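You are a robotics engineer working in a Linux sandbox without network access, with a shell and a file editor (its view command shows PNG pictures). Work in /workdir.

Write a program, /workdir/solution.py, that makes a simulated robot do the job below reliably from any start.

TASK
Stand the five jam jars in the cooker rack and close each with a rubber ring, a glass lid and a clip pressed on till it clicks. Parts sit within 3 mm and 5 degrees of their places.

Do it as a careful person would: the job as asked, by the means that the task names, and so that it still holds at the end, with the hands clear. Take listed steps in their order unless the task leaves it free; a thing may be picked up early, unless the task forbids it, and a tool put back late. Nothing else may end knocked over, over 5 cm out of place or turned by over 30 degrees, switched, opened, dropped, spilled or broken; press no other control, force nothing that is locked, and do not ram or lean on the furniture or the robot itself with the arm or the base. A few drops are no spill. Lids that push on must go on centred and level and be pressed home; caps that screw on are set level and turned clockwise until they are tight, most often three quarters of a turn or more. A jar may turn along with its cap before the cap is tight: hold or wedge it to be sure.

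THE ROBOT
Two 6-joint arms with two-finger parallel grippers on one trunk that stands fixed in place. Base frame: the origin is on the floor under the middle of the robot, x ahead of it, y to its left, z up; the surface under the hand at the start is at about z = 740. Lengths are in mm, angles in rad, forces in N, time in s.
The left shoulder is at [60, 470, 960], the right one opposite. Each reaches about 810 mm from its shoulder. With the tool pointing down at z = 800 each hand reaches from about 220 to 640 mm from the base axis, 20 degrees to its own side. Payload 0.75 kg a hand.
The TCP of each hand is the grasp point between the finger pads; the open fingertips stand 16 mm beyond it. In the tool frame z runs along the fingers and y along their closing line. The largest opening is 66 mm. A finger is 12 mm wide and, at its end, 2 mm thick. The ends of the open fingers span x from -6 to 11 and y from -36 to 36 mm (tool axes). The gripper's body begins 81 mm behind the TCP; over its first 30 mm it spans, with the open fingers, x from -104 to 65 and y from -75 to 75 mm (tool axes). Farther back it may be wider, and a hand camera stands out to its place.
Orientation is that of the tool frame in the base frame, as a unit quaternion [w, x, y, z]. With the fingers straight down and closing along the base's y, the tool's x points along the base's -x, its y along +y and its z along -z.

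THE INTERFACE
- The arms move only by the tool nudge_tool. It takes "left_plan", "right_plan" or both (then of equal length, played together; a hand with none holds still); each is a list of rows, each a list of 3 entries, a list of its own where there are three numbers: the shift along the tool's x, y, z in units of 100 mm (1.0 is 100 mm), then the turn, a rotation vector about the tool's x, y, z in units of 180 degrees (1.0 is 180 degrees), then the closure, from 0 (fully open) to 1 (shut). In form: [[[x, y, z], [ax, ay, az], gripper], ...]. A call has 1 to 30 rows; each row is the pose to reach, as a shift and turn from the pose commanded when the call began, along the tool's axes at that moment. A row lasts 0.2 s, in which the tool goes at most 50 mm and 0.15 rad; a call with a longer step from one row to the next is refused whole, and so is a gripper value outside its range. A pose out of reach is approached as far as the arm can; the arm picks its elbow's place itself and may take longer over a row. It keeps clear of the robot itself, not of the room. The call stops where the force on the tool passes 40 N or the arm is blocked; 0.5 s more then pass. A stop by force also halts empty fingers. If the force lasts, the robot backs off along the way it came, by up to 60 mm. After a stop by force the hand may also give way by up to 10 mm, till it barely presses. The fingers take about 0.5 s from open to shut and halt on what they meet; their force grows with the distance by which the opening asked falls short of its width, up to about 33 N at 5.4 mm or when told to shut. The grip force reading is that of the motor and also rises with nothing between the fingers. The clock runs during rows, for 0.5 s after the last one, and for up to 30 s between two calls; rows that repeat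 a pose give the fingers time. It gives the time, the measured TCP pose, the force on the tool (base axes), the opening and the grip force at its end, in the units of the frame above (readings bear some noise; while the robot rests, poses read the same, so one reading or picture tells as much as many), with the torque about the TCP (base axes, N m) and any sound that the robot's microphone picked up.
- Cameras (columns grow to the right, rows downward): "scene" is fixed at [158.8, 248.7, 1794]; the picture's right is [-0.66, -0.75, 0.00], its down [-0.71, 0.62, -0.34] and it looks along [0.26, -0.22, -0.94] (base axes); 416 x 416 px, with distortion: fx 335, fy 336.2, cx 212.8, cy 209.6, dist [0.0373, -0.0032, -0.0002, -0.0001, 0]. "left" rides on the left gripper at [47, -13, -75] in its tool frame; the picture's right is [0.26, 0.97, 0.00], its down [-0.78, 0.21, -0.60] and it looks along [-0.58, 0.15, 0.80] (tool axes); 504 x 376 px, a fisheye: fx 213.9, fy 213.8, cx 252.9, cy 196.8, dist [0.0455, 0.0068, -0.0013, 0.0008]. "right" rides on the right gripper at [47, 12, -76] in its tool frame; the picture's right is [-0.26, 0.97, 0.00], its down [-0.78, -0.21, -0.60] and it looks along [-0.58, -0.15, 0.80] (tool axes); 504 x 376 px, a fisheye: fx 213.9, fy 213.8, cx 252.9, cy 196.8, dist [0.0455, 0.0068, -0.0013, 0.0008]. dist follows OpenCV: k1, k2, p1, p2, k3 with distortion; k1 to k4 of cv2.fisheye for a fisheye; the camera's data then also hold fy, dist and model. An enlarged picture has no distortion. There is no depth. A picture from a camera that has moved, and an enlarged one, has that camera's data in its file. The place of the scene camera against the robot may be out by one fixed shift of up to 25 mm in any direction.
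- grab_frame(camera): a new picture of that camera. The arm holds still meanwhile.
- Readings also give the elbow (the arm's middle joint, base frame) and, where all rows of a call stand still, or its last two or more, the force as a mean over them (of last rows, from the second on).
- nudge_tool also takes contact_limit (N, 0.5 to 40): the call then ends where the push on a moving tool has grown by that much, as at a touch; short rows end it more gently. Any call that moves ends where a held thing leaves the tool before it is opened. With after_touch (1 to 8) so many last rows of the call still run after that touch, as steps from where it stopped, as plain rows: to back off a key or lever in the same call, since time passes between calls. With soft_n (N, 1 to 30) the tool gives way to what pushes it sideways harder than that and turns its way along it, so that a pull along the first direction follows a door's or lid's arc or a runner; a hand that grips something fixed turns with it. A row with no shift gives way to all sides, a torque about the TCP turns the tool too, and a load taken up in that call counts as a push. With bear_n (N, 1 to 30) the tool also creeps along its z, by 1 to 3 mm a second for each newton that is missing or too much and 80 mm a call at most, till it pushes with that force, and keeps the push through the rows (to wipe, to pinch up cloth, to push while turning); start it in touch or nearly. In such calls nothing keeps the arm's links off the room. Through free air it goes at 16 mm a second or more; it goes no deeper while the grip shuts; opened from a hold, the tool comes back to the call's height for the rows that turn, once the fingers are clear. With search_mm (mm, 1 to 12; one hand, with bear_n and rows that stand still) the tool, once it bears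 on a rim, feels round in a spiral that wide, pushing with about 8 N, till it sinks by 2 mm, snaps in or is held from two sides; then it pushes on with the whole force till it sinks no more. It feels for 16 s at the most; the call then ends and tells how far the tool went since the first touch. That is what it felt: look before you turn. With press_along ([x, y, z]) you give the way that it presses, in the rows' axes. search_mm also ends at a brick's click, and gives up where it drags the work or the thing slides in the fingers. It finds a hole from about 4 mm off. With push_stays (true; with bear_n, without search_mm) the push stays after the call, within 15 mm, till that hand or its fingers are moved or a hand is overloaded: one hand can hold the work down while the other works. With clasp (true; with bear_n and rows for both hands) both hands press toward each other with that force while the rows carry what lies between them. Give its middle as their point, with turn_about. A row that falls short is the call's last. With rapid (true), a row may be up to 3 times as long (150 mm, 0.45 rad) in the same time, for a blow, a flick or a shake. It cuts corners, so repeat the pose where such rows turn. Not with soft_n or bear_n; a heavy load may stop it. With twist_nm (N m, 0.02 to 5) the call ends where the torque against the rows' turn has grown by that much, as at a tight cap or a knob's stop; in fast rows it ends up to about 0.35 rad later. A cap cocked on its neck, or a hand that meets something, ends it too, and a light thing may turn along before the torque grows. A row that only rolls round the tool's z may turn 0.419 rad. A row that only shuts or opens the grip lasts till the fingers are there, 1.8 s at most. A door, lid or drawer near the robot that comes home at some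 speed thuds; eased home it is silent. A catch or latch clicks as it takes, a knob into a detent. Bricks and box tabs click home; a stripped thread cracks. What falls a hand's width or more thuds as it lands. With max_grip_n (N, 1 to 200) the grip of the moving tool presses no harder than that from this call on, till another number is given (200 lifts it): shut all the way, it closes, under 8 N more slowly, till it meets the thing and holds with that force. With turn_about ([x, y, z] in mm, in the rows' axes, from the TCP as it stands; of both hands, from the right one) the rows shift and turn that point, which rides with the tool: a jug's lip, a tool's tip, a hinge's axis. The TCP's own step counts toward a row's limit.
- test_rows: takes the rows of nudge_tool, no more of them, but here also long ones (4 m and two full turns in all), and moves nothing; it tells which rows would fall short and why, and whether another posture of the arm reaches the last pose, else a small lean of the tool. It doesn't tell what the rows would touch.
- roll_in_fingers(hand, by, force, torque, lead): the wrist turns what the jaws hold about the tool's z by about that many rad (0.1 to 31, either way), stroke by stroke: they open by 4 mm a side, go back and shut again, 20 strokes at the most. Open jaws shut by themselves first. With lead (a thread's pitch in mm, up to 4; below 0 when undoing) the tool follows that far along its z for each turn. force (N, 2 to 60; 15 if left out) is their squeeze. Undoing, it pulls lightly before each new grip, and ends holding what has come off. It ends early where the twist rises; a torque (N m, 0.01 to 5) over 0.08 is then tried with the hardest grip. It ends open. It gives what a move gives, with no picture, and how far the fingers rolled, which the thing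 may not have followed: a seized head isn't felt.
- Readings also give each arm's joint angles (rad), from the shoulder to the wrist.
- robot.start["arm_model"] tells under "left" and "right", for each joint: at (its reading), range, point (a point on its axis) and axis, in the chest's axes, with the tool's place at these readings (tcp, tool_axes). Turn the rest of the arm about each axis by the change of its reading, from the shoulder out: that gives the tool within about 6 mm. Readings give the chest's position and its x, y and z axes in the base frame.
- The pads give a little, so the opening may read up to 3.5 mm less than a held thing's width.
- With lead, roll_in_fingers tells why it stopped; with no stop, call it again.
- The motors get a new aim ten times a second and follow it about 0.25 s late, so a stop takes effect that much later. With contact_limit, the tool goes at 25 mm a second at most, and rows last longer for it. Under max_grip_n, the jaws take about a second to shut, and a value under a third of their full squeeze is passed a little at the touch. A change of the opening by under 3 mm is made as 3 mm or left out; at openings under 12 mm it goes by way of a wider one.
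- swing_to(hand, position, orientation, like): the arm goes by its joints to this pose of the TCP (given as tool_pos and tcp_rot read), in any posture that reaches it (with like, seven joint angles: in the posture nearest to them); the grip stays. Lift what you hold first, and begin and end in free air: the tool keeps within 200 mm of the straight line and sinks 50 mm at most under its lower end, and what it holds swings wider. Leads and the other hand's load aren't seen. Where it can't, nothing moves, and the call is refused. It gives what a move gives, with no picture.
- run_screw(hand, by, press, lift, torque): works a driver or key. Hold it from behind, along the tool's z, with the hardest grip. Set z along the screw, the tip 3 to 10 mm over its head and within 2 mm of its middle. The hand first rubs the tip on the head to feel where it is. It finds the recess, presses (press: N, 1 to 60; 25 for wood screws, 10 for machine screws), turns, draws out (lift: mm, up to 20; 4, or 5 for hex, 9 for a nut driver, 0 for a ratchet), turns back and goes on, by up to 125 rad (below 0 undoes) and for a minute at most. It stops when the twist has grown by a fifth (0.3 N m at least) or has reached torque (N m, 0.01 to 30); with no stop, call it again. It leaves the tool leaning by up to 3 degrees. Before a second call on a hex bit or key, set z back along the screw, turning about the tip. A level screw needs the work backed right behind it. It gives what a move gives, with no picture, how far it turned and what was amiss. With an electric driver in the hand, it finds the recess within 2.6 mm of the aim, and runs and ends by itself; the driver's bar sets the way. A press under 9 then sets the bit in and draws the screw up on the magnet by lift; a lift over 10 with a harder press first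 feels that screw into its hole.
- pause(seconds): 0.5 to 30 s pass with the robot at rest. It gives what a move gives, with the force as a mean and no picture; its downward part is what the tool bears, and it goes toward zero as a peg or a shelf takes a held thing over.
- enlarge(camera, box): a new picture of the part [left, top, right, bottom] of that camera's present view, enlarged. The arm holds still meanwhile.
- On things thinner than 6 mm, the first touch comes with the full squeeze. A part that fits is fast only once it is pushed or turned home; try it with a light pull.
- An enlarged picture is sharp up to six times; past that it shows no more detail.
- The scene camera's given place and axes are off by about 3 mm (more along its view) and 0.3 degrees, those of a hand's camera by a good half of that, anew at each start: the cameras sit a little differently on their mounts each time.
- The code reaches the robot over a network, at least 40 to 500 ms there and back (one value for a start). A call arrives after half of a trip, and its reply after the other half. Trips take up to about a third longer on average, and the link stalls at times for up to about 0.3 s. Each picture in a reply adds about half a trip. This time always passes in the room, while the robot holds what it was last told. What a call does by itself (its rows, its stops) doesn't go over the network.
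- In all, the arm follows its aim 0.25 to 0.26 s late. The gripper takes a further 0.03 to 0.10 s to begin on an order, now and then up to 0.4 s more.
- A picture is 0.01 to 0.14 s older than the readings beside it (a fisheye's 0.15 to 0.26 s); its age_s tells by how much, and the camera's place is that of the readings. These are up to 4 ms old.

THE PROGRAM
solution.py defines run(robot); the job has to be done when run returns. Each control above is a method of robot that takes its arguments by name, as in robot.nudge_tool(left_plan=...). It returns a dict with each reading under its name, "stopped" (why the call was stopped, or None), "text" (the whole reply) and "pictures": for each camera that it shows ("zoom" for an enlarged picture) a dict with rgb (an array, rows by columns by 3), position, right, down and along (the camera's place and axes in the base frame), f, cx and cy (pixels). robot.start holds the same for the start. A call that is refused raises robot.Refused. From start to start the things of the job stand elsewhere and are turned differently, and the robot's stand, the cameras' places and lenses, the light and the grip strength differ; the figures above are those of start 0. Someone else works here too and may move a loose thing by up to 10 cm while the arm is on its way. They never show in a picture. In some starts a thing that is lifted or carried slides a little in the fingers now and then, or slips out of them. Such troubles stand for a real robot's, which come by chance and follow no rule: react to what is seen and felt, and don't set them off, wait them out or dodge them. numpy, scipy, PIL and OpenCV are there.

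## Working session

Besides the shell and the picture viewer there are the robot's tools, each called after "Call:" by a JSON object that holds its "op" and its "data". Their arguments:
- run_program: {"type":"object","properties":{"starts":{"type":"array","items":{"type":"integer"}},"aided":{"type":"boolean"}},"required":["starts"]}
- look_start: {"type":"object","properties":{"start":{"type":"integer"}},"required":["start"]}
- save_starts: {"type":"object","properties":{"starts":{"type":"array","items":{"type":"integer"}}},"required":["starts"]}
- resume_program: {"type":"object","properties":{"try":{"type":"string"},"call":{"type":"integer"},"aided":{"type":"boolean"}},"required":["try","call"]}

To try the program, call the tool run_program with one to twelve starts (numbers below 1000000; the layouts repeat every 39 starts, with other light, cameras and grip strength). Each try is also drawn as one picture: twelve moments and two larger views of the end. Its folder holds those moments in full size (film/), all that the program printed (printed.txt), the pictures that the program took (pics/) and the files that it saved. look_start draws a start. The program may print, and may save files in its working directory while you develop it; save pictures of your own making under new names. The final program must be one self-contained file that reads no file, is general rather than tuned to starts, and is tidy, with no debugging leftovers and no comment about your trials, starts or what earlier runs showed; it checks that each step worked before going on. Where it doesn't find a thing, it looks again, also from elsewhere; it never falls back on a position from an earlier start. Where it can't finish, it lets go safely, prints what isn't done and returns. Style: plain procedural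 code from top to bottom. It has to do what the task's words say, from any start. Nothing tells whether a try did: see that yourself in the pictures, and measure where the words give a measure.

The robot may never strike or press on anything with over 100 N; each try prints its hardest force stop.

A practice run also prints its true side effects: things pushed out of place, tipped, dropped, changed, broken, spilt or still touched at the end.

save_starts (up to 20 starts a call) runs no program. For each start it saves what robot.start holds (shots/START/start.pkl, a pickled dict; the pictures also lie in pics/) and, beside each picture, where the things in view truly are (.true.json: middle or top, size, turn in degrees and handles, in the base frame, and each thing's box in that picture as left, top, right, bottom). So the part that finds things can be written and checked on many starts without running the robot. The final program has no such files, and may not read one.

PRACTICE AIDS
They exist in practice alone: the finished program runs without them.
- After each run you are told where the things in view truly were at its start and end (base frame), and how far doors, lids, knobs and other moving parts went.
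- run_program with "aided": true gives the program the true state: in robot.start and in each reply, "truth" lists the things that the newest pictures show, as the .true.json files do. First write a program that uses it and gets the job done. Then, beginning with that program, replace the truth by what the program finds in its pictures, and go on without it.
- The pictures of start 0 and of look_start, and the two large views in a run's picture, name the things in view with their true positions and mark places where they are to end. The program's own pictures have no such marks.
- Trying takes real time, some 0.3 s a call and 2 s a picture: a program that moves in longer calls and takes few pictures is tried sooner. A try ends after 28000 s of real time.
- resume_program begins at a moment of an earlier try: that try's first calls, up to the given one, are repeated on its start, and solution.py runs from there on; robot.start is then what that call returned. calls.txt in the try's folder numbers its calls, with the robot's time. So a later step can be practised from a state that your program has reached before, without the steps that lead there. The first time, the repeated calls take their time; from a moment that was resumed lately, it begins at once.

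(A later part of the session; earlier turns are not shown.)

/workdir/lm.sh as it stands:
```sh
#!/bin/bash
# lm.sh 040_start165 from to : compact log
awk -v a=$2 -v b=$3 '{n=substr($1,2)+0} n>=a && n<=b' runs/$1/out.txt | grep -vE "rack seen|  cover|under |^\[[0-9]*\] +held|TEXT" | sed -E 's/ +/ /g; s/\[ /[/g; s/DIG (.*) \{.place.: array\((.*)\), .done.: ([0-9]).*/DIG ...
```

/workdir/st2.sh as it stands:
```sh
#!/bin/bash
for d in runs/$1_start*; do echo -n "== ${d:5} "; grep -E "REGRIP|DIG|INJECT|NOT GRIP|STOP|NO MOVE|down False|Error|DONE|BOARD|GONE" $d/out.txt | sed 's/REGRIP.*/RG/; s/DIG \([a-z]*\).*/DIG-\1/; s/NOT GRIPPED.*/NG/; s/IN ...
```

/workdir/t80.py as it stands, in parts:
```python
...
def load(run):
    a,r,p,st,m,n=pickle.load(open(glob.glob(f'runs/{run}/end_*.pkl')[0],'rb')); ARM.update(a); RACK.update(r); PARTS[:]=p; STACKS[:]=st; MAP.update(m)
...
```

Call:
{"op": "run_program", "data": {"starts": [364,374,354,360,351,357,367,370,376,379]}}

```text
start 364: the program ran to its end; ended at 1200 s after 871 calls; force stops 0; side effects: none; picture: runs/057_start364/film.png
truly, at the start (base frame, mm): cooker rack middle [482.0, -7.0, 761.0], turned -96.0 degrees; jam jar middle [705.0, 312.0, 773.0], turned 156.0 degrees; rubber ring middle [599.0, -239.0, 761.0], turned -67.0 degrees; glass lid middle [304.0, -138.0, 745.0], turned 165.0 degrees; jam jar middle [285.0, 318.0, 773.0], turned 20.0 degrees; rubber ring middle [603.0, -321.0, 761.0], turned -122.0 degrees; glass lid middle [411.0, -245.0, 745.0], turned -52.0 degrees; jam jar middle [613.0, 405.0, 773.0], turned -18.0 degrees; rubber ring middle [606.0, -410.0, 761.0], turned -82.0 degrees; glass lid middle [407.0, -384.0, 745.0], turned 54.0 degrees; jam jar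 middle [376.0, 310.0, 773.0], turned 19.0 degrees; rubber ring middle [522.0, -287.0, 761.0], turned -47.0 degrees; glass lid middle [308.0, 69.0, 745.0], turned 90.0 degrees; jam jar middle [529.0, 194.0, 773.0], turned -83.0 degrees; rubber ring middle [526.0, -369.0, 761.0], turned -102.0 degrees; glass lid middle [308.0, -268.0, 745.0], turned 86.0 degrees
truly, at the end (base frame, mm): cooker rack middle [482.0, -7.0, 761.0], turned -95.0 degrees; jam jar middle [557.0, -13.0, 781.0], turned 126.0 degrees; rubber ring middle [555.0, -16.0, 809.0], turned -31.0 degrees; glass lid middle [501.0, -81.0, 816.0], turned 46.0 degrees; jam jar middle [427.0, 42.0, 781.0], turned 125.0 degrees; rubber ring middle [514.0, 58.0, 809.0], turned -32.0 degrees; glass lid middle [427.0, 41.0, 816.0], turned 55.0 degrees; jam jar middle [515.0, 62.0, 781.0], turned -35.0 degrees; rubber ring middle [500.0, -85.0, 809.0], turned -14.0 degrees; glass lid middle [557.0, -12.0, 816.0], turned -142.0 degrees; jam jar middle [501.0, -81.0, 781.0], turned 95.0 degrees; rubber ring middle [415.0, -48.0, 809.0], turned -59.0 degrees; glass lid middle [516.0, 61.0, 816.0], turned 148.0 degrees; jam jar middle [418.0, -46.0, 781.0], turned -98.0 degrees; rubber ring middle [423.0, 40.0, 809.0], turned -77.0 degrees; glass lid middle [419.0, -46.0, 816.0], turned -176.0 degrees

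start 374: the program ran to its end; ended at 1396 s after 985 calls; force stops 0; side effects: none; picture: runs/057_start374/film.png
truly, at the start (base frame, mm): cooker rack middle [486.0, 139.0, 761.0], turned 0.0 degrees; jam jar middle [369.0, 453.0, 773.0], turned 76.0 degrees; rubber ring middle [648.0, -71.0, 761.0], turned -74.0 degrees; glass lid middle [462.0, -23.0, 745.0], turned -89.0 degrees; jam jar middle [379.0, 344.0, 773.0], turned -37.0 degrees; rubber ring middle [642.0, -153.0, 761.0], turned -129.0 degrees; glass lid middle [474.0, -156.0, 745.0], turned -88.0 degrees; jam jar middle [622.0, 344.0, 773.0], turned 19.0 degrees; rubber ring middle [635.0, -241.0, 761.0], turned -89.0 degrees; glass lid middle [457.0, -277.0, 745.0], turned -61.0 degrees; jam jar middle [622.0, 452.0, 773.0], turned 112.0 degrees; rubber ring middle [567.0, -109.0, 761.0], turned -54.0 degrees; glass lid middle [376.0, -83.0, 745.0], turned -93.0 degrees; jam jar middle [492.0, 564.0, 773.0], turned 147.0 degrees; rubber ring middle [560.0, -191.0, 761.0], turned -109.0 degrees; glass lid middle [397.0, -181.0, 745.0], turned -97.0 degrees
truly, at the end (base frame, mm): cooker rack middle [486.0, 139.0, 761.0], turned 0.0 degrees; jam jar middle [415.0, 164.0, 781.0], turned -129.0 degrees; rubber ring middle [412.0, 160.0, 809.0], turned -44.0 degrees; glass lid middle [488.0, 217.0, 816.0], turned -60.0 degrees; jam jar middle [488.0, 216.0, 781.0], turned -112.0 degrees; rubber ring middle [442.0, 75.0, 809.0], turned -4.0 degrees; glass lid middle [443.0, 81.0, 816.0], turned 3.0 degrees; jam jar middle [558.0, 161.0, 781.0], turned -27.0 degrees; rubber ring middle [531.0, 76.0, 809.0], turned -29.0 degrees; glass lid middle [534.0, 80.0, 816.0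], turned -138.0 degrees; jam jar middle [533.0, 80.0, 781.0], turned 80.0 degrees; rubber ring middle [487.0, 220.0, 809.0], turned -163.0 degrees; glass lid middle [558.0, 161.0, 816.0], turned -110.0 degrees; jam jar middle [442.0, 80.0, 781.0], turned 46.0 degrees; rubber ring middle [559.0, 165.0, 809.0], turned 164.0 degrees; glass lid middle [415.0, 164.0, 816.0], turned -7.0 degrees

start 354: the program ran to its end; ended at 1613 s after 932 calls; force stops 0; side effects: none; picture: runs/057_start354/film.png
truly, at the start (base frame, mm): cooker rack middle [556.0, 98.0, 761.0], turned -106.0 degrees; jam jar middle [786.0, 409.0, 773.0], turned -129.0 degrees; rubber ring middle [643.0, -162.0, 761.0], turned -70.0 degrees; glass lid middle [463.0, -112.0, 745.0], turned -94.0 degrees; jam jar middle [626.0, 313.0, 773.0], turned -119.0 degrees; rubber ring middle [644.0, -244.0, 761.0], turned -125.0 degrees; glass lid middle [445.0, -210.0, 745.0], turned -86.0 degrees; jam jar middle [518.0, 352.0, 773.0], turned -72.0 degrees; rubber ring middle [644.0, -333.0, 761.0], turned -85.0 degrees; glass lid middle [381.0, -349.0, 745.0], turned -156.0 degrees; jam jar middle [655.0, 420.0, 773.0], turned 164.0 degrees; rubber ring middle [565.0, -207.0, 761.0], turned -50.0 degrees; glass lid middle [361.0, 1.0, 745.0], turned -152.0 degrees; jam jar middle [325.0, 260.0, 773.0], turned 141.0 degrees; rubber ring middle [565.0, -289.0, 761.0], turned -105.0 degrees; glass lid middle [364.0, -161.0, 745.0], turned 100.0 degrees
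truly, at the end (base frame, mm): cooker rack middle [556.0, 98.0, 761.0], turned -106.0 degrees; jam jar middle [511.0, 155.0, 781.0], turned -174.0 degrees; rubber ring middle [559.0, 20.0, 809.0], turned -60.0 degrees; glass lid middle [511.0, 155.0, 816.0], turned -4.0 degrees; jam jar middle [562.0, 22.0, 781.0], turned -165.0 degrees; rubber ring middle [509.0, 159.0, 809.0], turned -151.0 degrees; glass lid middle [562.0, 22.0, 816.0], turned 19.0 degrees; jam jar middle [632.0, 78.0, 781.0], turned -178.0 degrees; rubber ring middle [599.0, 163.0, 809.0], turned -151.0 degrees; glass lid middle [487.0, 73.0, 816.0], turned -18.0 degrees; jam jar middle [601.0, 160.0, 781.0], turned 119.0 degrees; rubber ring middle [485.0, 70.0, 809.0], turned -38.0 degrees; glass lid middle [602.0, 159.0, 816.0], turned -136.0 degrees; jam jar middle [487.0, 73.0, 781.0], turned 73.0 degrees; rubber ring middle [629.0, 79.0, 809.0], turned -119.0 degrees; glass lid middle [632.0, 77.0, 816.0], turned 126.0 degrees

start 360: the program ran to its end; ended at 2053 s after 1171 calls; force stops 0; side effects: none; picture: runs/057_start360/film.png
truly, at the start (base frame, mm): cooker rack middle [473.0, 123.0, 761.0], turned -89.0 degrees; jam jar middle [298.0, 482.0, 773.0], turned -42.0 degrees; rubber ring middle [605.0, -88.0, 761.0], turned -72.0 degrees; glass lid middle [306.0, 86.0, 745.0], turned -27.0 degrees; jam jar middle [600.0, 374.0, 773.0], turned -87.0 degrees; rubber ring middle [603.0, -170.0, 761.0], turned -127.0 degrees; glass lid middle [404.0, -85.0, 745.0], turned 95.0 degrees; jam jar middle [362.0, 391.0, 773.0], turned 18.0 degrees; rubber ring middle [599.0, -259.0, 761.0], turned -87.0 degrees; glass lid middle [429.0, -268.0, 745.0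], turned -102.0 degrees; jam jar middle [408.0, 484.0, 773.0], turned 131.0 degrees; rubber ring middle [526.0, -129.0, 761.0], turned -52.0 degrees; glass lid middle [316.0, -66.0, 745.0], turned 3.0 degrees; jam jar middle [442.0, 326.0, 773.0], turned -88.0 degrees; rubber ring middle [522.0, -211.0, 761.0], turned -107.0 degrees; glass lid middle [338.0, -284.0, 745.0], turned 93.0 degrees
truly, at the end (base frame, mm): cooker rack middle [473.0, 123.0, 761.0], turned -89.0 degrees; jam jar middle [412.0, 166.0, 781.0], turned -133.0 degrees; rubber ring middle [409.0, 166.0, 809.0], turned -82.0 degrees; glass lid middle [550.0, 121.0, 816.0], turned -86.0 degrees; jam jar middle [498.0, 53.0, 781.0], turned -166.0 degrees; rubber ring middle [412.0, 75.0, 809.0], turned -34.0 degrees; glass lid middle [413.0, 166.0, 816.0], turned -146.0 degrees; jam jar middle [413.0, 79.0, 781.0], turned -132.0 degrees; rubber ring middle [496.0, 49.0, 809.0], turned -27.0 degrees; glass lid middle [498.0, 53.0, 816.0], turned 168.0 degrees; jam jar middle [497.0, 194.0, 781.0], turned -9.0 degrees; rubber ring middle [547.0, 125.0, 809.0], turned -152.0 degrees; glass lid middle [498.0, 194.0, 816.0], turned 48.0 degrees; jam jar middle [549.0, 122.0, 781.0], turned -103.0 degrees; rubber ring middle [499.0, 197.0, 809.0], turned 146.0 degrees; glass lid middle [414.0, 79.0, 816.0], turned -12.0 degrees

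start 351: the program ran to its end; ended at 1390 s after 852 calls; force stops 0; side effects: none; picture: runs/057_start351/film.png
truly, at the start (base frame, mm): cooker rack middle [490.0, -32.0, 761.0], turned -98.0 degrees; jam jar middle [759.0, 385.0, 773.0], turned 24.0 degrees; rubber ring middle [592.0, -232.0, 761.0], turned -72.0 degrees; glass lid middle [424.0, -220.0, 745.0], turned -96.0 degrees; jam jar middle [630.0, 169.0, 773.0], turned 22.0 degrees; rubber ring middle [590.0, -315.0, 761.0], turned -127.0 degrees; glass lid middle [335.0, -422.0, 745.0], turned 117.0 degrees; jam jar middle [666.0, 344.0, 773.0], turned -50.0 degrees; rubber ring middle [586.0, -403.0, 761.0], turned -87.0 degrees; glass lid middle [685.0, -357.0, 745.0], turned -168.0 degrees; jam jar middle [454.0, 409.0, 773.0], turned -92.0 degrees; rubber ring middle [512.0, -274.0, 761.0], turned -52.0 degrees; glass lid middle [328.0, -246.0, 745.0], turned -140.0 degrees; jam jar middle [439.0, 215.0, 773.0], turned -105.0 degrees; rubber ring middle [509.0, -356.0, 761.0], turned -107.0 degrees; glass lid middle [378.0, -335.0, 745.0], turned -93.0 degrees
truly, at the end (base frame, mm): cooker rack middle [490.0, -32.0, 761.0], turned -98.0 degrees; jam jar middle [438.0, 22.0, 781.0], turned 1.0 degrees; rubber ring middle [521.0, 32.0, 809.0], turned -30.0 degrees; glass lid middle [439.0, 22.0, 816.0], turned -155.0 degrees; jam jar middle [524.0, 35.0, 781.0], turned 8.0 degrees; rubber ring middle [435.0, 21.0, 809.0], turned -77.0 degrees; glass lid middle [425.0, -69.0, 816.0], turned 29.0 degrees; jam jar middle [425.0, -69.0, 781.0], turned -109.0 degrees; rubber ring middle [421.0, -70.0, 809.0], turned -75.0 degrees; glass lid middle [524.0, 36.0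, 816.0], turned -92.0 degrees; jam jar middle [567.0, -43.0, 781.0], turned 119.0 degrees; rubber ring middle [505.0, -107.0, 809.0], turned 16.0 degrees; glass lid middle [567.0, -43.0, 816.0], turned 117.0 degrees; jam jar middle [504.0, -104.0, 781.0], turned 179.0 degrees; rubber ring middle [563.0, -44.0, 809.0], turned -89.0 degrees; glass lid middle [503.0, -104.0, 816.0], turned 13.0 degrees

start 357: the program ran to its end; ended at 1661 s after 993 calls; force stops 0; side effects: none; picture: runs/057_start357/film.png
truly, at the start (base frame, mm): cooker rack middle [467.0, 19.0, 761.0], turned -89.0 degrees; jam jar middle [479.0, 485.0, 773.0], turned -49.0 degrees; rubber ring middle [605.0, -162.0, 761.0], turned -68.0 degrees; glass lid middle [317.0, -168.0, 745.0], turned -137.0 degrees; jam jar middle [751.0, 328.0, 773.0], turned 145.0 degrees; rubber ring middle [609.0, -244.0, 761.0], turned -123.0 degrees; glass lid middle [430.0, -230.0, 745.0], turned -112.0 degrees; jam jar middle [555.0, 235.0, 773.0], turned 65.0 degrees; rubber ring middle [612.0, -333.0, 761.0], turned -83.0 degrees; glass lid middle [390.0, -327.0, 745.0], turned -131.0 degrees; jam jar middle [322.0, 236.0, 773.0], turned 9.0 degrees; rubber ring middle [528.0, -209.0, 761.0], turned -48.0 degrees; glass lid middle [310.0, -1.0, 745.0], turned 179.0 degrees; jam jar middle [444.0, 232.0, 773.0], turned 167.0 degrees; rubber ring middle [531.0, -292.0, 761.0], turned -103.0 degrees; glass lid middle [288.0, -338.0, 745.0], turned -141.0 degrees
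truly, at the end (base frame, mm): cooker rack middle [467.0, 19.0, 761.0], turned -89.0 degrees; jam jar middle [544.0, 21.0, 781.0], turned 126.0 degrees; rubber ring middle [542.0, 19.0, 809.0], turned -37.0 degrees; glass lid middle [545.0, 22.0, 816.0], turned 118.0 degrees; jam jar middle [407.0, 62.0, 781.0], turned 156.0 degrees; rubber ring middle [493.0, -57.0, 809.0], turned -14.0 degrees; glass lid middle [407.0, 62.0, 816.0], turned -156.0 degrees; jam jar middle [493.0, -53.0, 781.0], turned -17.0 degrees; rubber ring middle [403.0, 60.0, 809.0], turned -73.0 degrees; glass lid middle [493.0, -52.0, 816.0], turned 140.0 degrees; jam jar middle [491.0, 91.0, 781.0], turned -48.0 degrees; rubber ring middle [405.0, -29.0, 809.0], turned -52.0 degrees; glass lid middle [491.0, 91.0, 816.0], turned -163.0 degrees; jam jar middle [408.0, -27.0, 781.0], turned 108.0 degrees; rubber ring middle [489.0, 88.0, 809.0], turned -32.0 degrees; glass lid middle [408.0, -27.0, 816.0], turned 131.0 degrees

start 367: the program ran to its end; ended at 1339 s after 839 calls; force stops 0; side effects: none; picture: runs/057_start367/film.png
truly, at the start (base frame, mm): cooker rack middle [487.0, -36.0, 761.0], turned 94.0 degrees; jam jar middle [476.0, 441.0, 773.0], turned 173.0 degrees; rubber ring middle [594.0, -249.0, 761.0], turned -66.0 degrees; glass lid middle [261.0, -120.0, 745.0], turned 130.0 degrees; jam jar middle [704.0, 286.0, 773.0], turned -165.0 degrees; rubber ring middle [600.0, -331.0, 761.0], turned -121.0 degrees; glass lid middle [428.0, -300.0, 745.0], turned -90.0 degrees; jam jar middle [580.0, 359.0, 773.0], turned -20.0 degrees; rubber ring middle [605.0, -419.0, 761.0], turned -81.0 degrees; glass lid middle [329.0, -339.0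, 745.0], turned -98.0 degrees; jam jar middle [497.0, 226.0, 773.0], turned 43.0 degrees; rubber ring middle [519.0, -298.0, 761.0], turned -46.0 degrees; glass lid middle [313.0, -220.0, 745.0], turned -64.0 degrees; jam jar middle [605.0, 223.0, 773.0], turned -46.0 degrees; rubber ring middle [523.0, -380.0, 761.0], turned -101.0 degrees; glass lid middle [302.0, -444.0, 745.0], turned 178.0 degrees
truly, at the end (base frame, mm): cooker rack middle [487.0, -36.0, 761.0], turned 94.0 degrees; jam jar middle [555.0, -76.0, 781.0], turned 126.0 degrees; rubber ring middle [544.0, 11.0, 809.0], turned -58.0 degrees; glass lid middle [471.0, -108.0, 816.0], turned -20.0 degrees; jam jar middle [460.0, 36.0, 781.0], turned 136.0 degrees; rubber ring middle [458.0, 33.0, 809.0], turned -44.0 degrees; glass lid middle [548.0, 13.0, 816.0], turned 15.0 degrees; jam jar middle [471.0, -109.0, 781.0], turned 32.0 degrees; rubber ring middle [551.0, -74.0, 809.0], turned -104.0 degrees; glass lid middle [461.0, 36.0, 816.0], turned 37.0 degrees; jam jar middle [414.0, -41.0, 781.0], turned 27.0 degrees; rubber ring middle [470.0, -112.0, 809.0], turned -10.0 degrees; glass lid middle [555.0, -75.0, 816.0], turned -170.0 degrees; jam jar middle [548.0, 13.0, 781.0], turned -91.0 degrees; rubber ring middle [411.0, -42.0, 809.0], turned -72.0 degrees; glass lid middle [415.0, -41.0, 816.0], turned 0.0 degrees

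start 370: the program ran to its end; ended at 1046 s after 741 calls; force stops 0; side effects: none; picture: runs/057_start370/film.png
truly, at the start (base frame, mm): cooker rack middle [459.0, -35.0, 761.0], turned 0.0 degrees; jam jar middle [576.0, 318.0, 773.0], turned -105.0 degrees; rubber ring middle [593.0, -207.0, 761.0], turned -70.0 degrees; glass lid middle [428.0, -214.0, 745.0], turned -90.0 degrees; jam jar middle [592.0, 151.0, 773.0], turned 6.0 degrees; rubber ring middle [593.0, -289.0, 761.0], turned -125.0 degrees; glass lid middle [348.0, -285.0, 745.0], turned -91.0 degrees; jam jar middle [476.0, 292.0, 773.0], turned 126.0 degrees; rubber ring middle [593.0, -378.0, 761.0], turned -85.0 degrees; glass lid middle [707.0, -386.0, 745.0], turned 133.0 degrees; jam jar middle [298.0, 236.0, 773.0], turned -88.0 degrees; rubber ring middle [515.0, -251.0, 761.0], turned -50.0 degrees; glass lid middle [318.0, -200.0, 745.0], turned 159.0 degrees; jam jar middle [296.0, 152.0, 773.0], turned 95.0 degrees; rubber ring middle [514.0, -334.0, 761.0], turned -105.0 degrees; glass lid middle [337.0, -405.0, 745.0], turned -12.0 degrees
truly, at the end (base frame, mm): cooker rack middle [459.0, -35.0, 761.0], turned 0.0 degrees; jam jar middle [461.0, 40.0, 781.0], turned -121.0 degrees; rubber ring middle [530.0, -17.0, 809.0], turned -15.0 degrees; glass lid middle [531.0, -12.0, 816.0], turned 165.0 degrees; jam jar middle [531.0, -13.0, 781.0], turned 7.0 degrees; rubber ring middle [506.0, -101.0, 809.0], turned -2.0 degrees; glass lid middle [462.0, 41.0, 816.0], turned 149.0 degrees; jam jar middle [416.0, -95.0, 781.0], turned -144.0 degrees; rubber ring middle [416.0, -99.0, 809.0], turned -1.0 degrees; glass lid middle [416.0, -95.0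, 816.0], turned -91.0 degrees; jam jar middle [388.0, -11.0, 781.0], turned -43.0 degrees; rubber ring middle [385.0, -12.0, 809.0], turned -80.0 degrees; glass lid middle [506.0, -97.0, 816.0], turned 54.0 degrees; jam jar middle [506.0, -97.0, 781.0], turned 76.0 degrees; rubber ring middle [459.0, 37.0, 809.0], turned -32.0 degrees; glass lid middle [388.0, -11.0, 816.0], turned -57.0 degrees

start 376: the program ran to its end; ended at 1256 s after 842 calls; force stops 0; side effects: none; picture: runs/057_start376/film.png
truly, at the start (base frame, mm): cooker rack middle [512.0, 8.0, 761.0], turned -89.0 degrees; jam jar middle [445.0, 188.0, 773.0], turned -91.0 degrees; rubber ring middle [597.0, -187.0, 761.0], turned -74.0 degrees; glass lid middle [313.0, -120.0, 745.0], turned 104.0 degrees; jam jar middle [514.0, 494.0, 773.0], turned 72.0 degrees; rubber ring middle [591.0, -269.0, 761.0], turned -129.0 degrees; glass lid middle [410.0, -175.0, 745.0], turned -102.0 degrees; jam jar middle [593.0, 233.0, 773.0], turned -68.0 degrees; rubber ring middle [584.0, -358.0, 761.0], turned -89.0 degrees; glass lid middle [359.0, -325.0, 745.0], turned 130.0 degrees; jam jar middle [758.0, 298.0, 773.0], turned 37.0 degrees; rubber ring middle [516.0, -225.0, 761.0], turned -54.0 degrees; glass lid middle [313.0, 69.0, 745.0], turned 4.0 degrees; jam jar middle [320.0, 280.0, 773.0], turned -153.0 degrees; rubber ring middle [509.0, -307.0, 761.0], turned -109.0 degrees; glass lid middle [321.0, -218.0, 745.0], turned -15.0 degrees
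truly, at the end (base frame, mm): cooker rack middle [513.0, 8.0, 761.0], turned -89.0 degrees; jam jar middle [590.0, 10.0, 781.0], turned -16.0 degrees; glass lid middle [590.0, 10.0, 816.0], turned 148.0 degrees; jam jar middle [540.0, -63.0, 781.0], turned 117.0 degrees; rubber ring middle [536.0, 77.0, 809.0], turned -41.0 degrees; glass lid middle [454.0, -36.0, 816.0], turned -15.0 degrees; jam jar middle [453.0, -36.0, 781.0], turned -77.0 degrees; rubber ring middle [539.0, -67.0, 809.0], turned -10.0 degrees; glass lid middle [540.0, -63.0, 816.0], turned -94.0 degrees; jam jar middle [451.0, 53.0, 781.0], turned 37.0 degrees; rubber ring middle [451.0, -38.0, 809.0], turned -56.0 degrees; glass lid middle [539.0, 80.0, 816.0], turned 80.0 degrees; jam jar middle [538.0, 80.0, 781.0], turned -62.0 degrees; rubber ring middle [586.0, 8.0, 809.0], turned -54.0 degrees; glass lid middle [450.0, 54.0, 816.0], turned 134.0 degrees; jar clip middle [453.0, -36.0, 815.0], turned 94.0 degrees

start 379: the program ran to its end; ended at 1196 s after 830 calls; force stops 0; side effects: none; picture: runs/057_start379/film.png
truly, at the start (base frame, mm): cooker rack middle [441.0, 1.0, 761.0], turned -177.0 degrees; jam jar middle [465.0, 182.0, 773.0], turned 48.0 degrees; rubber ring middle [603.0, -171.0, 761.0], turned -69.0 degrees; glass lid middle [429.0, -173.0, 745.0], turned -94.0 degrees; jam jar middle [672.0, 356.0, 773.0], turned 145.0 degrees; rubber ring middle [605.0, -254.0, 761.0], turned -124.0 degrees; glass lid middle [428.0, -250.0, 745.0], turned -90.0 degrees; jam jar middle [598.0, 207.0, 773.0], turned 165.0 degrees; rubber ring middle [605.0, -342.0, 761.0], turned -84.0 degrees; glass lid middle [367.0, -410.0, 745.0], turned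 87.0 degrees; jam jar middle [523.0, 398.0, 773.0], turned 64.0 degrees; rubber ring middle [526.0, -216.0, 761.0], turned -49.0 degrees; glass lid middle [332.0, -204.0, 745.0], turned 123.0 degrees; jam jar middle [475.0, 299.0, 773.0], turned -117.0 degrees; rubber ring middle [526.0, -299.0, 761.0], turned -104.0 degrees; glass lid middle [340.0, -291.0, 745.0], turned -171.0 degrees
truly, at the end (base frame, mm): cooker rack middle [441.0, 1.0, 761.0], turned -177.0 degrees; jam jar middle [485.0, 64.0, 781.0], turned 84.0 degrees; rubber ring middle [512.0, -20.0, 809.0], turned -78.0 degrees; glass lid middle [517.0, -19.0, 816.0], turned -138.0 degrees; jam jar middle [516.0, -19.0, 781.0], turned 118.0 degrees; rubber ring middle [368.0, -30.0, 809.0], turned -56.0 degrees; glass lid middle [486.0, 64.0, 816.0], turned 45.0 degrees; jam jar middle [445.0, -76.0, 781.0], turned -179.0 degrees; rubber ring middle [443.0, -80.0, 809.0], turned -15.0 degrees; glass lid middle [372.0, -27.0, 816.0], turned -167.0 degrees; jam jar middle [372.0, -27.0, 781.0], turned 65.0 degrees; rubber ring middle [395.0, 56.0, 809.0], turned -15.0 degrees; glass lid middle [396.0, 60.0, 816.0], turned -131.0 degrees; jam jar middle [396.0, 60.0, 781.0], turned -89.0 degrees; rubber ring middle [483.0, 61.0, 809.0], turned -44.0 degrees; glass lid middle [444.0, -76.0, 816.0], turned -98.0 degrees
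```

```bash
cd /workdir; ./st2.sh 057 | cut -c1-220 | head -90; OMP_NUM_THREADS=1 timeout 200 python3 t93.py 057 2>&1 | tail -20
```

```text
== 057_start351 382:DF 852:DONE [4, 4, 4, 4, 4] 

== 057_start354 452:DF 466:DF 656:SLIP 696:DF 931:DONE [4, 4, 4, 4, 4] 

== 057_start357 376:NG 394:BOARD MOVED 510:NG 531:NG 687:NG 993:DONE [4, 4, 4, 4, 4] 

== 057_start360 438:SLIP 485:NG 501:DIG-ring 682:DF 693:DF 704:DF 796:NG 1170:DONE [4, 4, 4, 4, 4] 

== 057_start364 556:SLIP 867:DONE [4, 4, 4, 4, 4] 

== 057_start367 839:DONE [4, 4, 4, 4, 4] 

== 057_start370 741:DONE [4, 4, 4, 4, 4] 

== 057_start374 725:SLIP 981:DONE [4, 4, 4, 4, 4] 

== 057_start376 842:DONE [4, 4, 4, 4, 4] 

== 057_start379 179:SLIP 830:DONE [4, 4, 4, 4, 4] 

050_start324 957 left 43 808 off [ 3.7 -1.7  4.5] miss [ 0.1 -0.2  1.9] corr [-0.3  1.8  1.7] 0.76 10.1 12.79 [-1.   2.  -1.5]
050_start59 522 right 43 761 off [4.1 0.4 3.4] miss [ 0.5 -1.1  0.9] corr [ 1.  -0.7 -0.2] 0.77 10.9 13.21 [-0.5  1.2  0.4]
052_start101 587 right 43 760 off [ 2.4 -0.1  3.1] miss [-0.1 -0.4  2. ] corr [0.6 0.1 0.4] 0.91 11.2 12.79 [ 0.6  0.9 -0.4]
052_start140 592 right 43 760 off [ 3.  -0.7  3.7] miss [-0.4 -0.4  1.6] corr [0.2 0.1 0.4] 0.9 10.4 12.75 [0.9 1.4 0.5]
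052_start179 514 right 43 760 off [3.6 0.7 4.2] miss [ 0.5  0.4 -0.2] corr [-1.2 -0.3  1.6] 0.89 11.3 12.89 [1.  0.4 0.4]
052_start42 467 left 32 808 off [2.2 0.2 3.9] miss [0.4 0.3 0. ] corr [ 1.1 -0.2 -0.6] 0.84 10.3 12.15 [0.1 0.3 0.5]
052_start42 1016 left 32 764 off [  0.2   0.5 -41.8] miss [ 0.2 -0.1 -0.9] corr [ 1.8 -0.8  0.6] 0.92 11.8 12.31 [-0.6 -0.1  0.3]
052_start48 587 right 32 760 off [3.9 1.6 4.2] miss [-1.   1.   1.4] corr [-1.9 -1.2  0.1] 0.7 9.9 13.84 [ 0.8 -1.6  1.3]
052_start48 618 left 8 812 off [ 1.4 -1.8  2.8] miss [0.2 1.5 0.8] corr [-1.2  2.   0.4] 0.62 12.2 12.61 [-1.   0.4 -1.7]
054_start218 482 right 32 760 off [2.3 0.2 3.1] miss [ 0.7  0.4 -0.5] corr [ 0.6 -0.8  0.3] 0.89 11.8 13.33 [0.8 1.3 0.2]
054_start218 510 right 32 811 off [1.5 0.  3. ] miss [ 1.1 -1.  -1.7] corr [ 1.1  0.1 -0.4] 0.9 11.8 13.41 [0.4 0.7 0.1]
054_start218 537 right 32 811 off [-1.1  0.5  2.9] miss [-2.6  0.3  4.8] corr [ 0.6 -0.3 -0.3] 0.94 11.8 12.87 [0.8 0.1 0.2]
054_start218 564 right 43 811 off [3.1 1.8 4. ] miss [ 1.3  0.9 -2.5] corr [ 1.5 -2.  -1.2] 0.76 10.7 12.8 [1.6 0.5 2.3]
054_start218 593 right 43 812 off [2.5 1.3 3.8] miss [-0.1  1.6  1.8] corr [-0.3  1.  -0.4] 0.89 12.2 13.74 [-0.8 -1.2 -0.9]
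054_start218 678 right 43 760 off [1.9 0.4 3.8] miss [ 0.2 -0.4  1.3] corr [ 0.6 -0.1 -0.1] 0.93 11.8 13.51 [0.8 1.1 0.2]
054_start218 705 right 43 812 off [3.7 0.6 4.3] miss [0.3 0.1 0.1] corr [0.6 0.3 0.3] 0.9 11.1 13.11 [ 0.1  1.3 -0.7]
054_start52 432 left 43 808 off [ 4.2 -2.9  4.4] miss [-0.3 -0.3  1.2] corr [-0.9  1.1  2.2] 0.56 10.7 12.56 [-1.6  0.7 -1.2]
054_start52 579 left 43 806 off [ 3.7 -1.4  4.1] miss [-1.2  0.3  3.1] corr [ 0.1 -0.2  0.2] 0.83 10.0 12.51 [0.1 1.  1. ]
054_start87 398 right 20 760 off [-1.4 -0.6  3.8] miss [-2.2 -0.5  4.6] corr [0.4 0.3 0. ] 0.94 12.4 12.77 [0.1 0.4 0.1]
057_start360 759 right 20 761 off [-0.6  0.4  2.6] miss [-1.   0.6  4.7] corr [ 0.6 -1.2 -0.3] 0.79 12.4 12.62 [0.4 0.1 1. ]
```

```bash
cd /workdir && cat > clipcheck.py <<'E'
import sys,glob,pickle,cv2,numpy as np
rows=[]
for d in sorted(glob.glob(f'runs/{sys.argv[1]}_start*')):
    V=pickle.load(open(d+'/views.pkl','rb'))
    vs=[v for v in V if any(n[0]=='left' for n in v.get('notes',[]))]
    print(d,len(vs),[round(float(n[3]),2) for v in vs for n in v['notes'] if n[0]=='left'])
    ims=[cv2.resize(v['rgb'],(190,150)) for v in vs[-5:]]
    ims+= [np.zeros((150,190,3),np.uint8)]*(5-len(ims))
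    r=np.hstack(ims).copy(); cv2.putText(r,d[-8:],(3,14),0,0.5,(255,255,0),1); rows.append(r)
h=(len(rows)+1)//2; rows+= [0*rows[0]]*(2*h-len(rows))
cv2.imwrite('v/a.png',np.hstack([np.vstack(rows[:h]),np.vstack(rows[h:])])[...,::-1])
E
python3 clipcheck.py 057; ls runs/057_start360 runs/057_start360/film | head -40; cat runs/057_start360/printed.txt | tail -3
```

```text
runs/057_start351 5 [0.87, 0.91, 0.87, 0.88, 0.85]
runs/057_start354 5 [0.92, 0.9, 0.86, 0.87, 0.88]
runs/057_start357 5 [0.89, 0.87, 0.89, 0.87, 0.84]
runs/057_start360 5 [0.88, 0.92, 0.89, 0.92, 0.87]
runs/057_start364 5 [0.88, 0.88, 0.87, 0.88, 0.84]
runs/057_start367 5 [0.88, 0.9, 0.89, 0.87, 0.89]
runs/057_start370 5 [0.87, 0.88, 0.89, 0.89, 0.87]
runs/057_start374 5 [0.88, 0.91, 0.83, 0.94, 0.9]
runs/057_start376 5 [0.86, 0.86, 0.91, 0.82, 0.88]
runs/057_start379 5 [0.88, 0.88, 0.9, 0.88, 0.87]
runs/057_start360:
calls.txt
end_1170.pkl
film
film.png
log.pkl
out.txt
pics
printed.txt
solution.py
state_132.pkl
state_160.pkl
state_297.pkl
state_785.pkl
state_930.pkl
views.pkl

runs/057_start360/film:
00_0s.png
01_46s.png
02_112s.png
03_187s.png
04_294s.png
05_458s.png
06_709s.png
07_873s.png
08_1076s.png
09_1326s.png
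10_1719s.png
11_2053s.png
```

View /workdir/v/a.png

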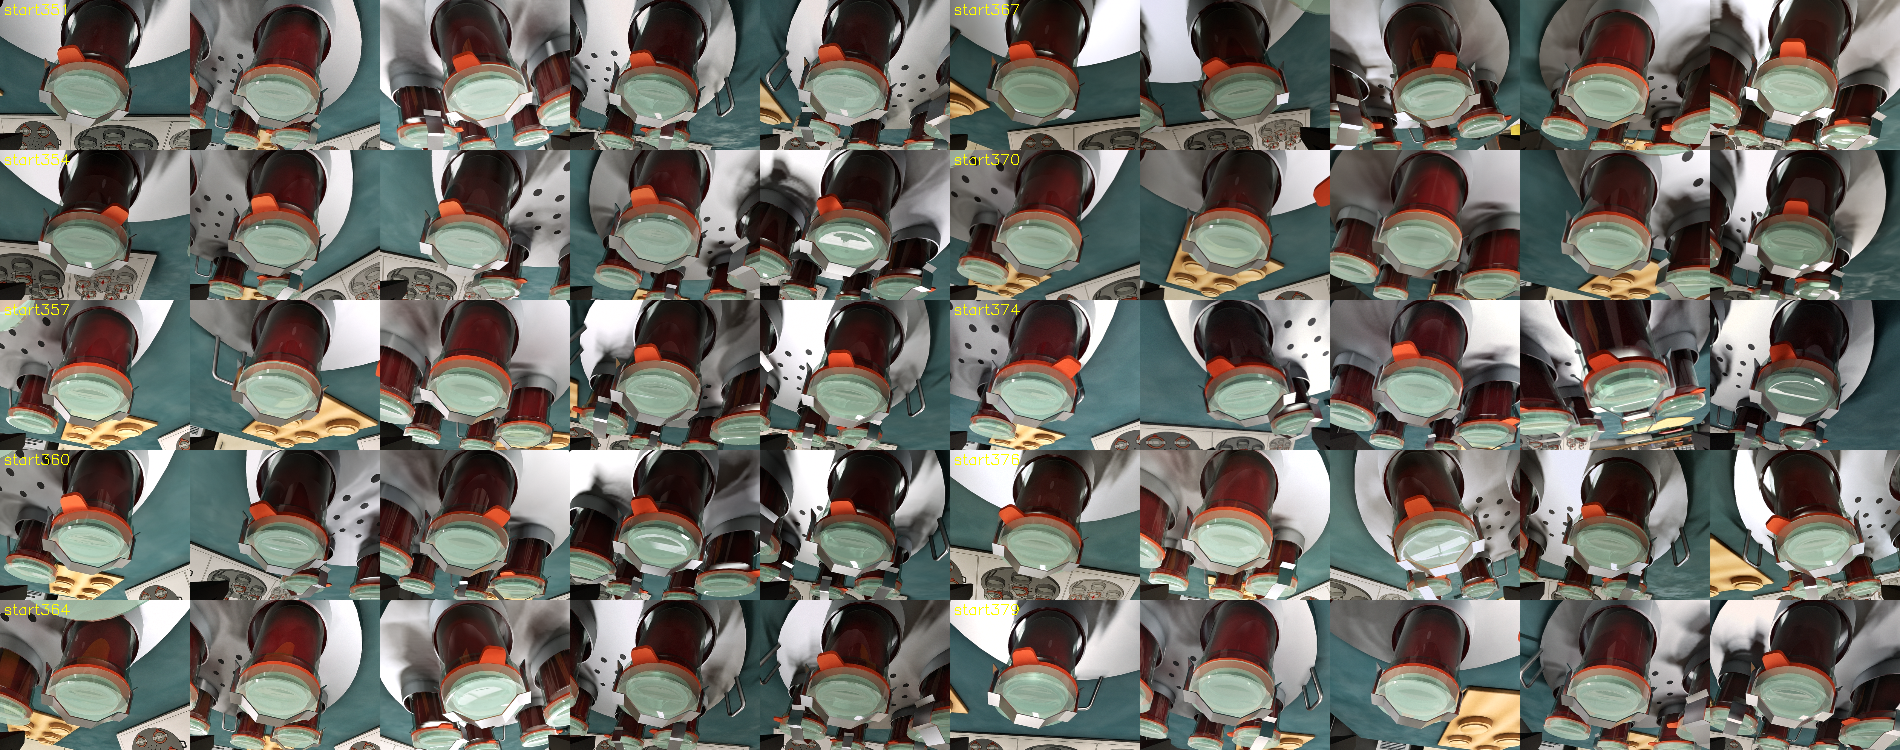

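```bash
cd /workdir && ./lm.sh 057_start357 360 400 170; echo ...; ./lm.sh 057_start357 495 560 170; echo ...;  ./lm.sh 057_start357 672 715 170
```

```text
[361] sight ring 1.03 [-0.4 1.1 -0.1] deg [0. 0. 0.]
[361] MOVE ring right 20 32 0.65 [533.7 -204.4 760. ] -> [487.2 -54.6 808. ] seat
[366] sight ring 1.02 [0.8 0.6 -0.4] deg [0. 0. 0.]
[375] gentle 15.1
[376] grip ring 0.0 miss [0.4 -0.6 -0.4] F [-1.7 -1.1 2.3] 12.48
[376] NOT GRIPPED [0.4 -0.6 -0.4] F [-1.7 -1.1 2.3]
[383] stray 0.94 [539.6 -180.9 760.7]
[389] sight ring 1.01 [0.8 0.6 -3.6] deg [0. 0. 0.]
[394] stray 0.0 None
[394] BOARD MOVED
...
[495] down True miss [0.1 0.2 1.8] F [-3.9 -2.2 3.4] 12.6
[499] sight ring 1.02 [-0.6 1.7 -0.2] deg [0. 0. 0.]
[499] MOVE ring right 43 42 5.75 [539.8 -180.4 759.7] -> [399.3 -32.7 808. ] seat
[504] sight ring 0.99 [-0.3 0.3 -0.2] deg [-4.2 -24.9 -0.6]
[510] NOT GRIPPED [5.6 3.1 10.5] F [-4.9 -2.9 9.9]
[519] stray 0.0 None
[519] MOVE ring right 43 42 5.8 [539.5 -180.1 759.6] -> [399.3 -32.7 808. ] seat
[525] sight ring 0.98 [6.1 2.9 0.1] deg [-4.8 -24.7 0.2]
[531] NOT GRIPPED [5.4 3.3 10.5] F [-4.7 -2.7 10.9]
[540] stray 0.0 None
[540] MOVE ring right 8 32 39.76 [545.6 -177.2 759.7] -> [399.3 -32.7 808. ] seat
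[546] sight ring 0.96 [5.7 2.4 -0.4] deg [-4.8 -24.3 -0.3]
[555] gentle 13.0
[556] grip ring 12.2 miss [0.6 2.4 1.9] F [-0.6 0.2 4.2] 13.41
...
[674] down True miss [0.5 0.4 1. ] F [-1.1 -1. 3.1] 54.4
[677] sight lid 0.82 [0.3 0.4 0.4] deg [-0. -0. -90.]
[677] MOVE lid right 20 66 0.4 [300. -349. 740.] -> [399.5 -33. 810. ] seat
[682] sight lid 0.88 [0.6 0. 0.2] deg [0. 0. 0.]
[687] grip lid 0.0 miss [2.7 1.4 0.3] F [-1.9 -0.7 2.2] 0.0
[687] NOT GRIPPED [2.7 1.4 0.3] F [-1.9 -0.7 2.2]
[693] stray 0.0 None
[698] stray 0.0 None
[698] MOVE lid right 20 66 0.39 [309.8 -402.9 740. ] -> [399.5 -33. 810. ] seat
[704] sight lid 0.9 [-0.3 -0.6 -0.2] deg [0. 0. 0.]
[711] grip lid 55.1 miss [1.6 0.9 0.4] F [-0.1 -0. -0.2] 55.1
```

```bash
cd /workdir && ./lm.sh 057_start360 425 520 170; echo ...; ./lm.sh 057_start360 660 815 170
```

```text
[426] sight ring 1.05 [0.2 0.7 0.6] deg [0. 0. 0.]
[433] gentle 13.2
[434] grip ring 12.2 miss [1.7 1.9 3. ] F [-2. -1.5 1.4] 13.28
[438] STOP stopped in row 1 (right hand): the held thing left the tool; the commanded pose is now the measured one
[438] PUT FAILED 0.0
[443] stray 0.25 [757.2 -28.3 719.5]
[448] stray 0.64 [371.6 183.4 779.6]
[454] sight ring 0.9 [-3.8 1.4 6. ] deg [31.8 53.6 -0.2]
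[457] stray 0.0 None
[457] MOVE ring left 32 32 3.16 [367.8 184.8 785.6] -> [393.1 168.4 808. ] seat
[465] stray 0.74 [372.2 182.8 780.1]
[471] sight ring 0.92 [-3.8 1.3 4.4] deg [16.4 51.1 -0.4]
[474] stray 0.0 None
[474] MOVE ring left 32 17 11.48 [368.4 184.1 784.5] -> [470. 380. 746.] relay
[478] sight ring 0.98 [0.1 0.3 2. ] deg [46.9 52.1 -0.3]
[485] grip ring 0.0 miss [0.5 0.5 0.4] F [0.2 -0.5 1.6] 34.15
[485] NOT GRIPPED [0.5 0.5 0.4] F [0.2 -0.5 1.6]
[492] stray 0.89 [373.3 188.8 755. ]
[498] sight ring 0.9 [-4.4 2.8 11.8] deg [14. 35.5 0.2]
[501] stray 0.0 None
[501] DIG ring [368.9 191.6 766.7] stack [393.1, 168.4, 748. ] done 1
[501] MOVE jar left 20 66 3.85 [393.1 168.4 748. ] -> [590. 320. 740.] relay
[505] sight jar 0.77 [0.3 -0.1 -0.1] deg [0. 0. 0.]
[511] grip jar 54.8 miss [-0.7 -0.6 0.8] F [0.1 -0.1 4.2] 54.8
...
[664] sight ring 1.02 [1.4 1.4 1.3] deg [0. 0. 0.]
[670] gentle 13.2
[671] grip ring 12.4 miss [-2. -0.9 -3.5] F [-2.5 -1.6 0.5] 12.11
[682] down False miss [0.8 1.9 7. ] F [-0.6 -1.9 3.9] 12.4
[693] down False miss [1.5 1.8 6.5] F [-1.5 -2.6 5.9] 12.4
[704] down False miss [1.1 0.4 5.7] F [-0.7 -1.8 7.2] 12.4
[705] PUT FAILED 12.4
[717] sight ring 1.03 [-2.1 0.3 -0.3] deg [0. 0. 0.]
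[723] stray 0.0 None
[723] MOVE jar left 20 66 0.13 [401.8 79.4 748. ] -> [401.8 79.4 748. ] seat
[727] sight jar 0.85 [-0.3 3.6 -0.2] deg [0. 0. 0.]
[731] MOVE ring right 20 32 1.58 [608.1 -155.2 761. ] -> [401.5 83. 808. ] seat
[737] sight ring 1.04 [-0.2 0.3 0.6] deg [0. 0. 0.]
[743] gentle 13.4
[744] grip ring 12.4 miss [0.4 0.4 -0.7] F [0.8 1. 2.5] 12.62
[755] down True miss [1. 0.6 4.7] F [-3.9 -6.5 6.8] 12.4
[759] sight ring 0.98 [0.6 0.3 2.6] deg [-2.7 4.8 -0. ]
[759] MOVE ring right 20 32 0.17 [402.5 83.7 810.6] -> [401.5 83. 808. ] seat
[764] sight ring 0.97 [0.1 -0. 0.3] deg [-2.8 4.9 -0. ]
[770] grip ring 12.4 miss [0.3 0.3 0.2] F [-1.6 -2.4 2.2] 12.73
[781] down True miss [0.5 0.6 1.7] F [0. 1. 3.4] 12.4
[785] sight ring 1.04 [0.2 -0.5 0.2] deg [0. 0. 0.]
[785] kept state
[785] MOVE lid left 20 66 0.17 [313.8 -68.4 740. ] -> [478.7 202.9 810. ] seat
[792] sight lid 0.85 [-0.7 0.6 0.3] deg [0. 0. 0.]
[796] NOT GRIPPED [2.3 -3.8 5.8] F [-2.2 4.6 1.7]
[802] stray 0.0 None
[802] MOVE lid left 20 66 0.16 [313.1 -67.7 740.3] -> [478.7 202.9 810. ] seat
[806] sight lid 0.85 [-0.2 -0.1 0.1] deg [0. 0. 0.]
[813] grip lid 54.6 miss [1. -1.3 0.5] F [-2. 3.7 2.1] 54.6
```

```bash
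cd /workdir && python3 - <<'E'
import glob,re
rows=[]
for d in sorted(glob.glob('runs/05[0-9]_start*')):
    try: L=open(d+'/out.txt').read().split('\n')
    except: continue
    for i,l in enumerate(L):
        m=re.match(r'\[(\d+)\] gentle ([\d.]+)',l)
        if m:
            g=re.match(r'\[\d+\] grip ring ([\d.]+) (.*)',L[i+1]) or re.match(r'\[\d+\] grip ring ([\d.]+) (.*)',L[i+2])
            mv=[x for x in L[:i] if ' MOVE ' in x][-1]
            nxt=' '.join(x for x in L[i:i+25] if 'BOARD' in x)
            rows.append((float(m[2]),float(g[1]) if g else -1,d[5:],m[1],mv.split()[3:6],g[2] if g else '',nxt))
print(len(rows))
import numpy as np
a=np.array([r[:2] for r in rows]); print(np.histogram(a[:,0],[0,8,10,11,12,12.5,13,13.5,14,14.5,15,16,17,30,66]))
for r in sorted(rows):
    if r[0]>13.95 or r[1]<9: print(*r)
E
```

```text
Traceback (most recent call last):
  File "<stdin>", line 10, in <module>
IndexError: list index out of range
```

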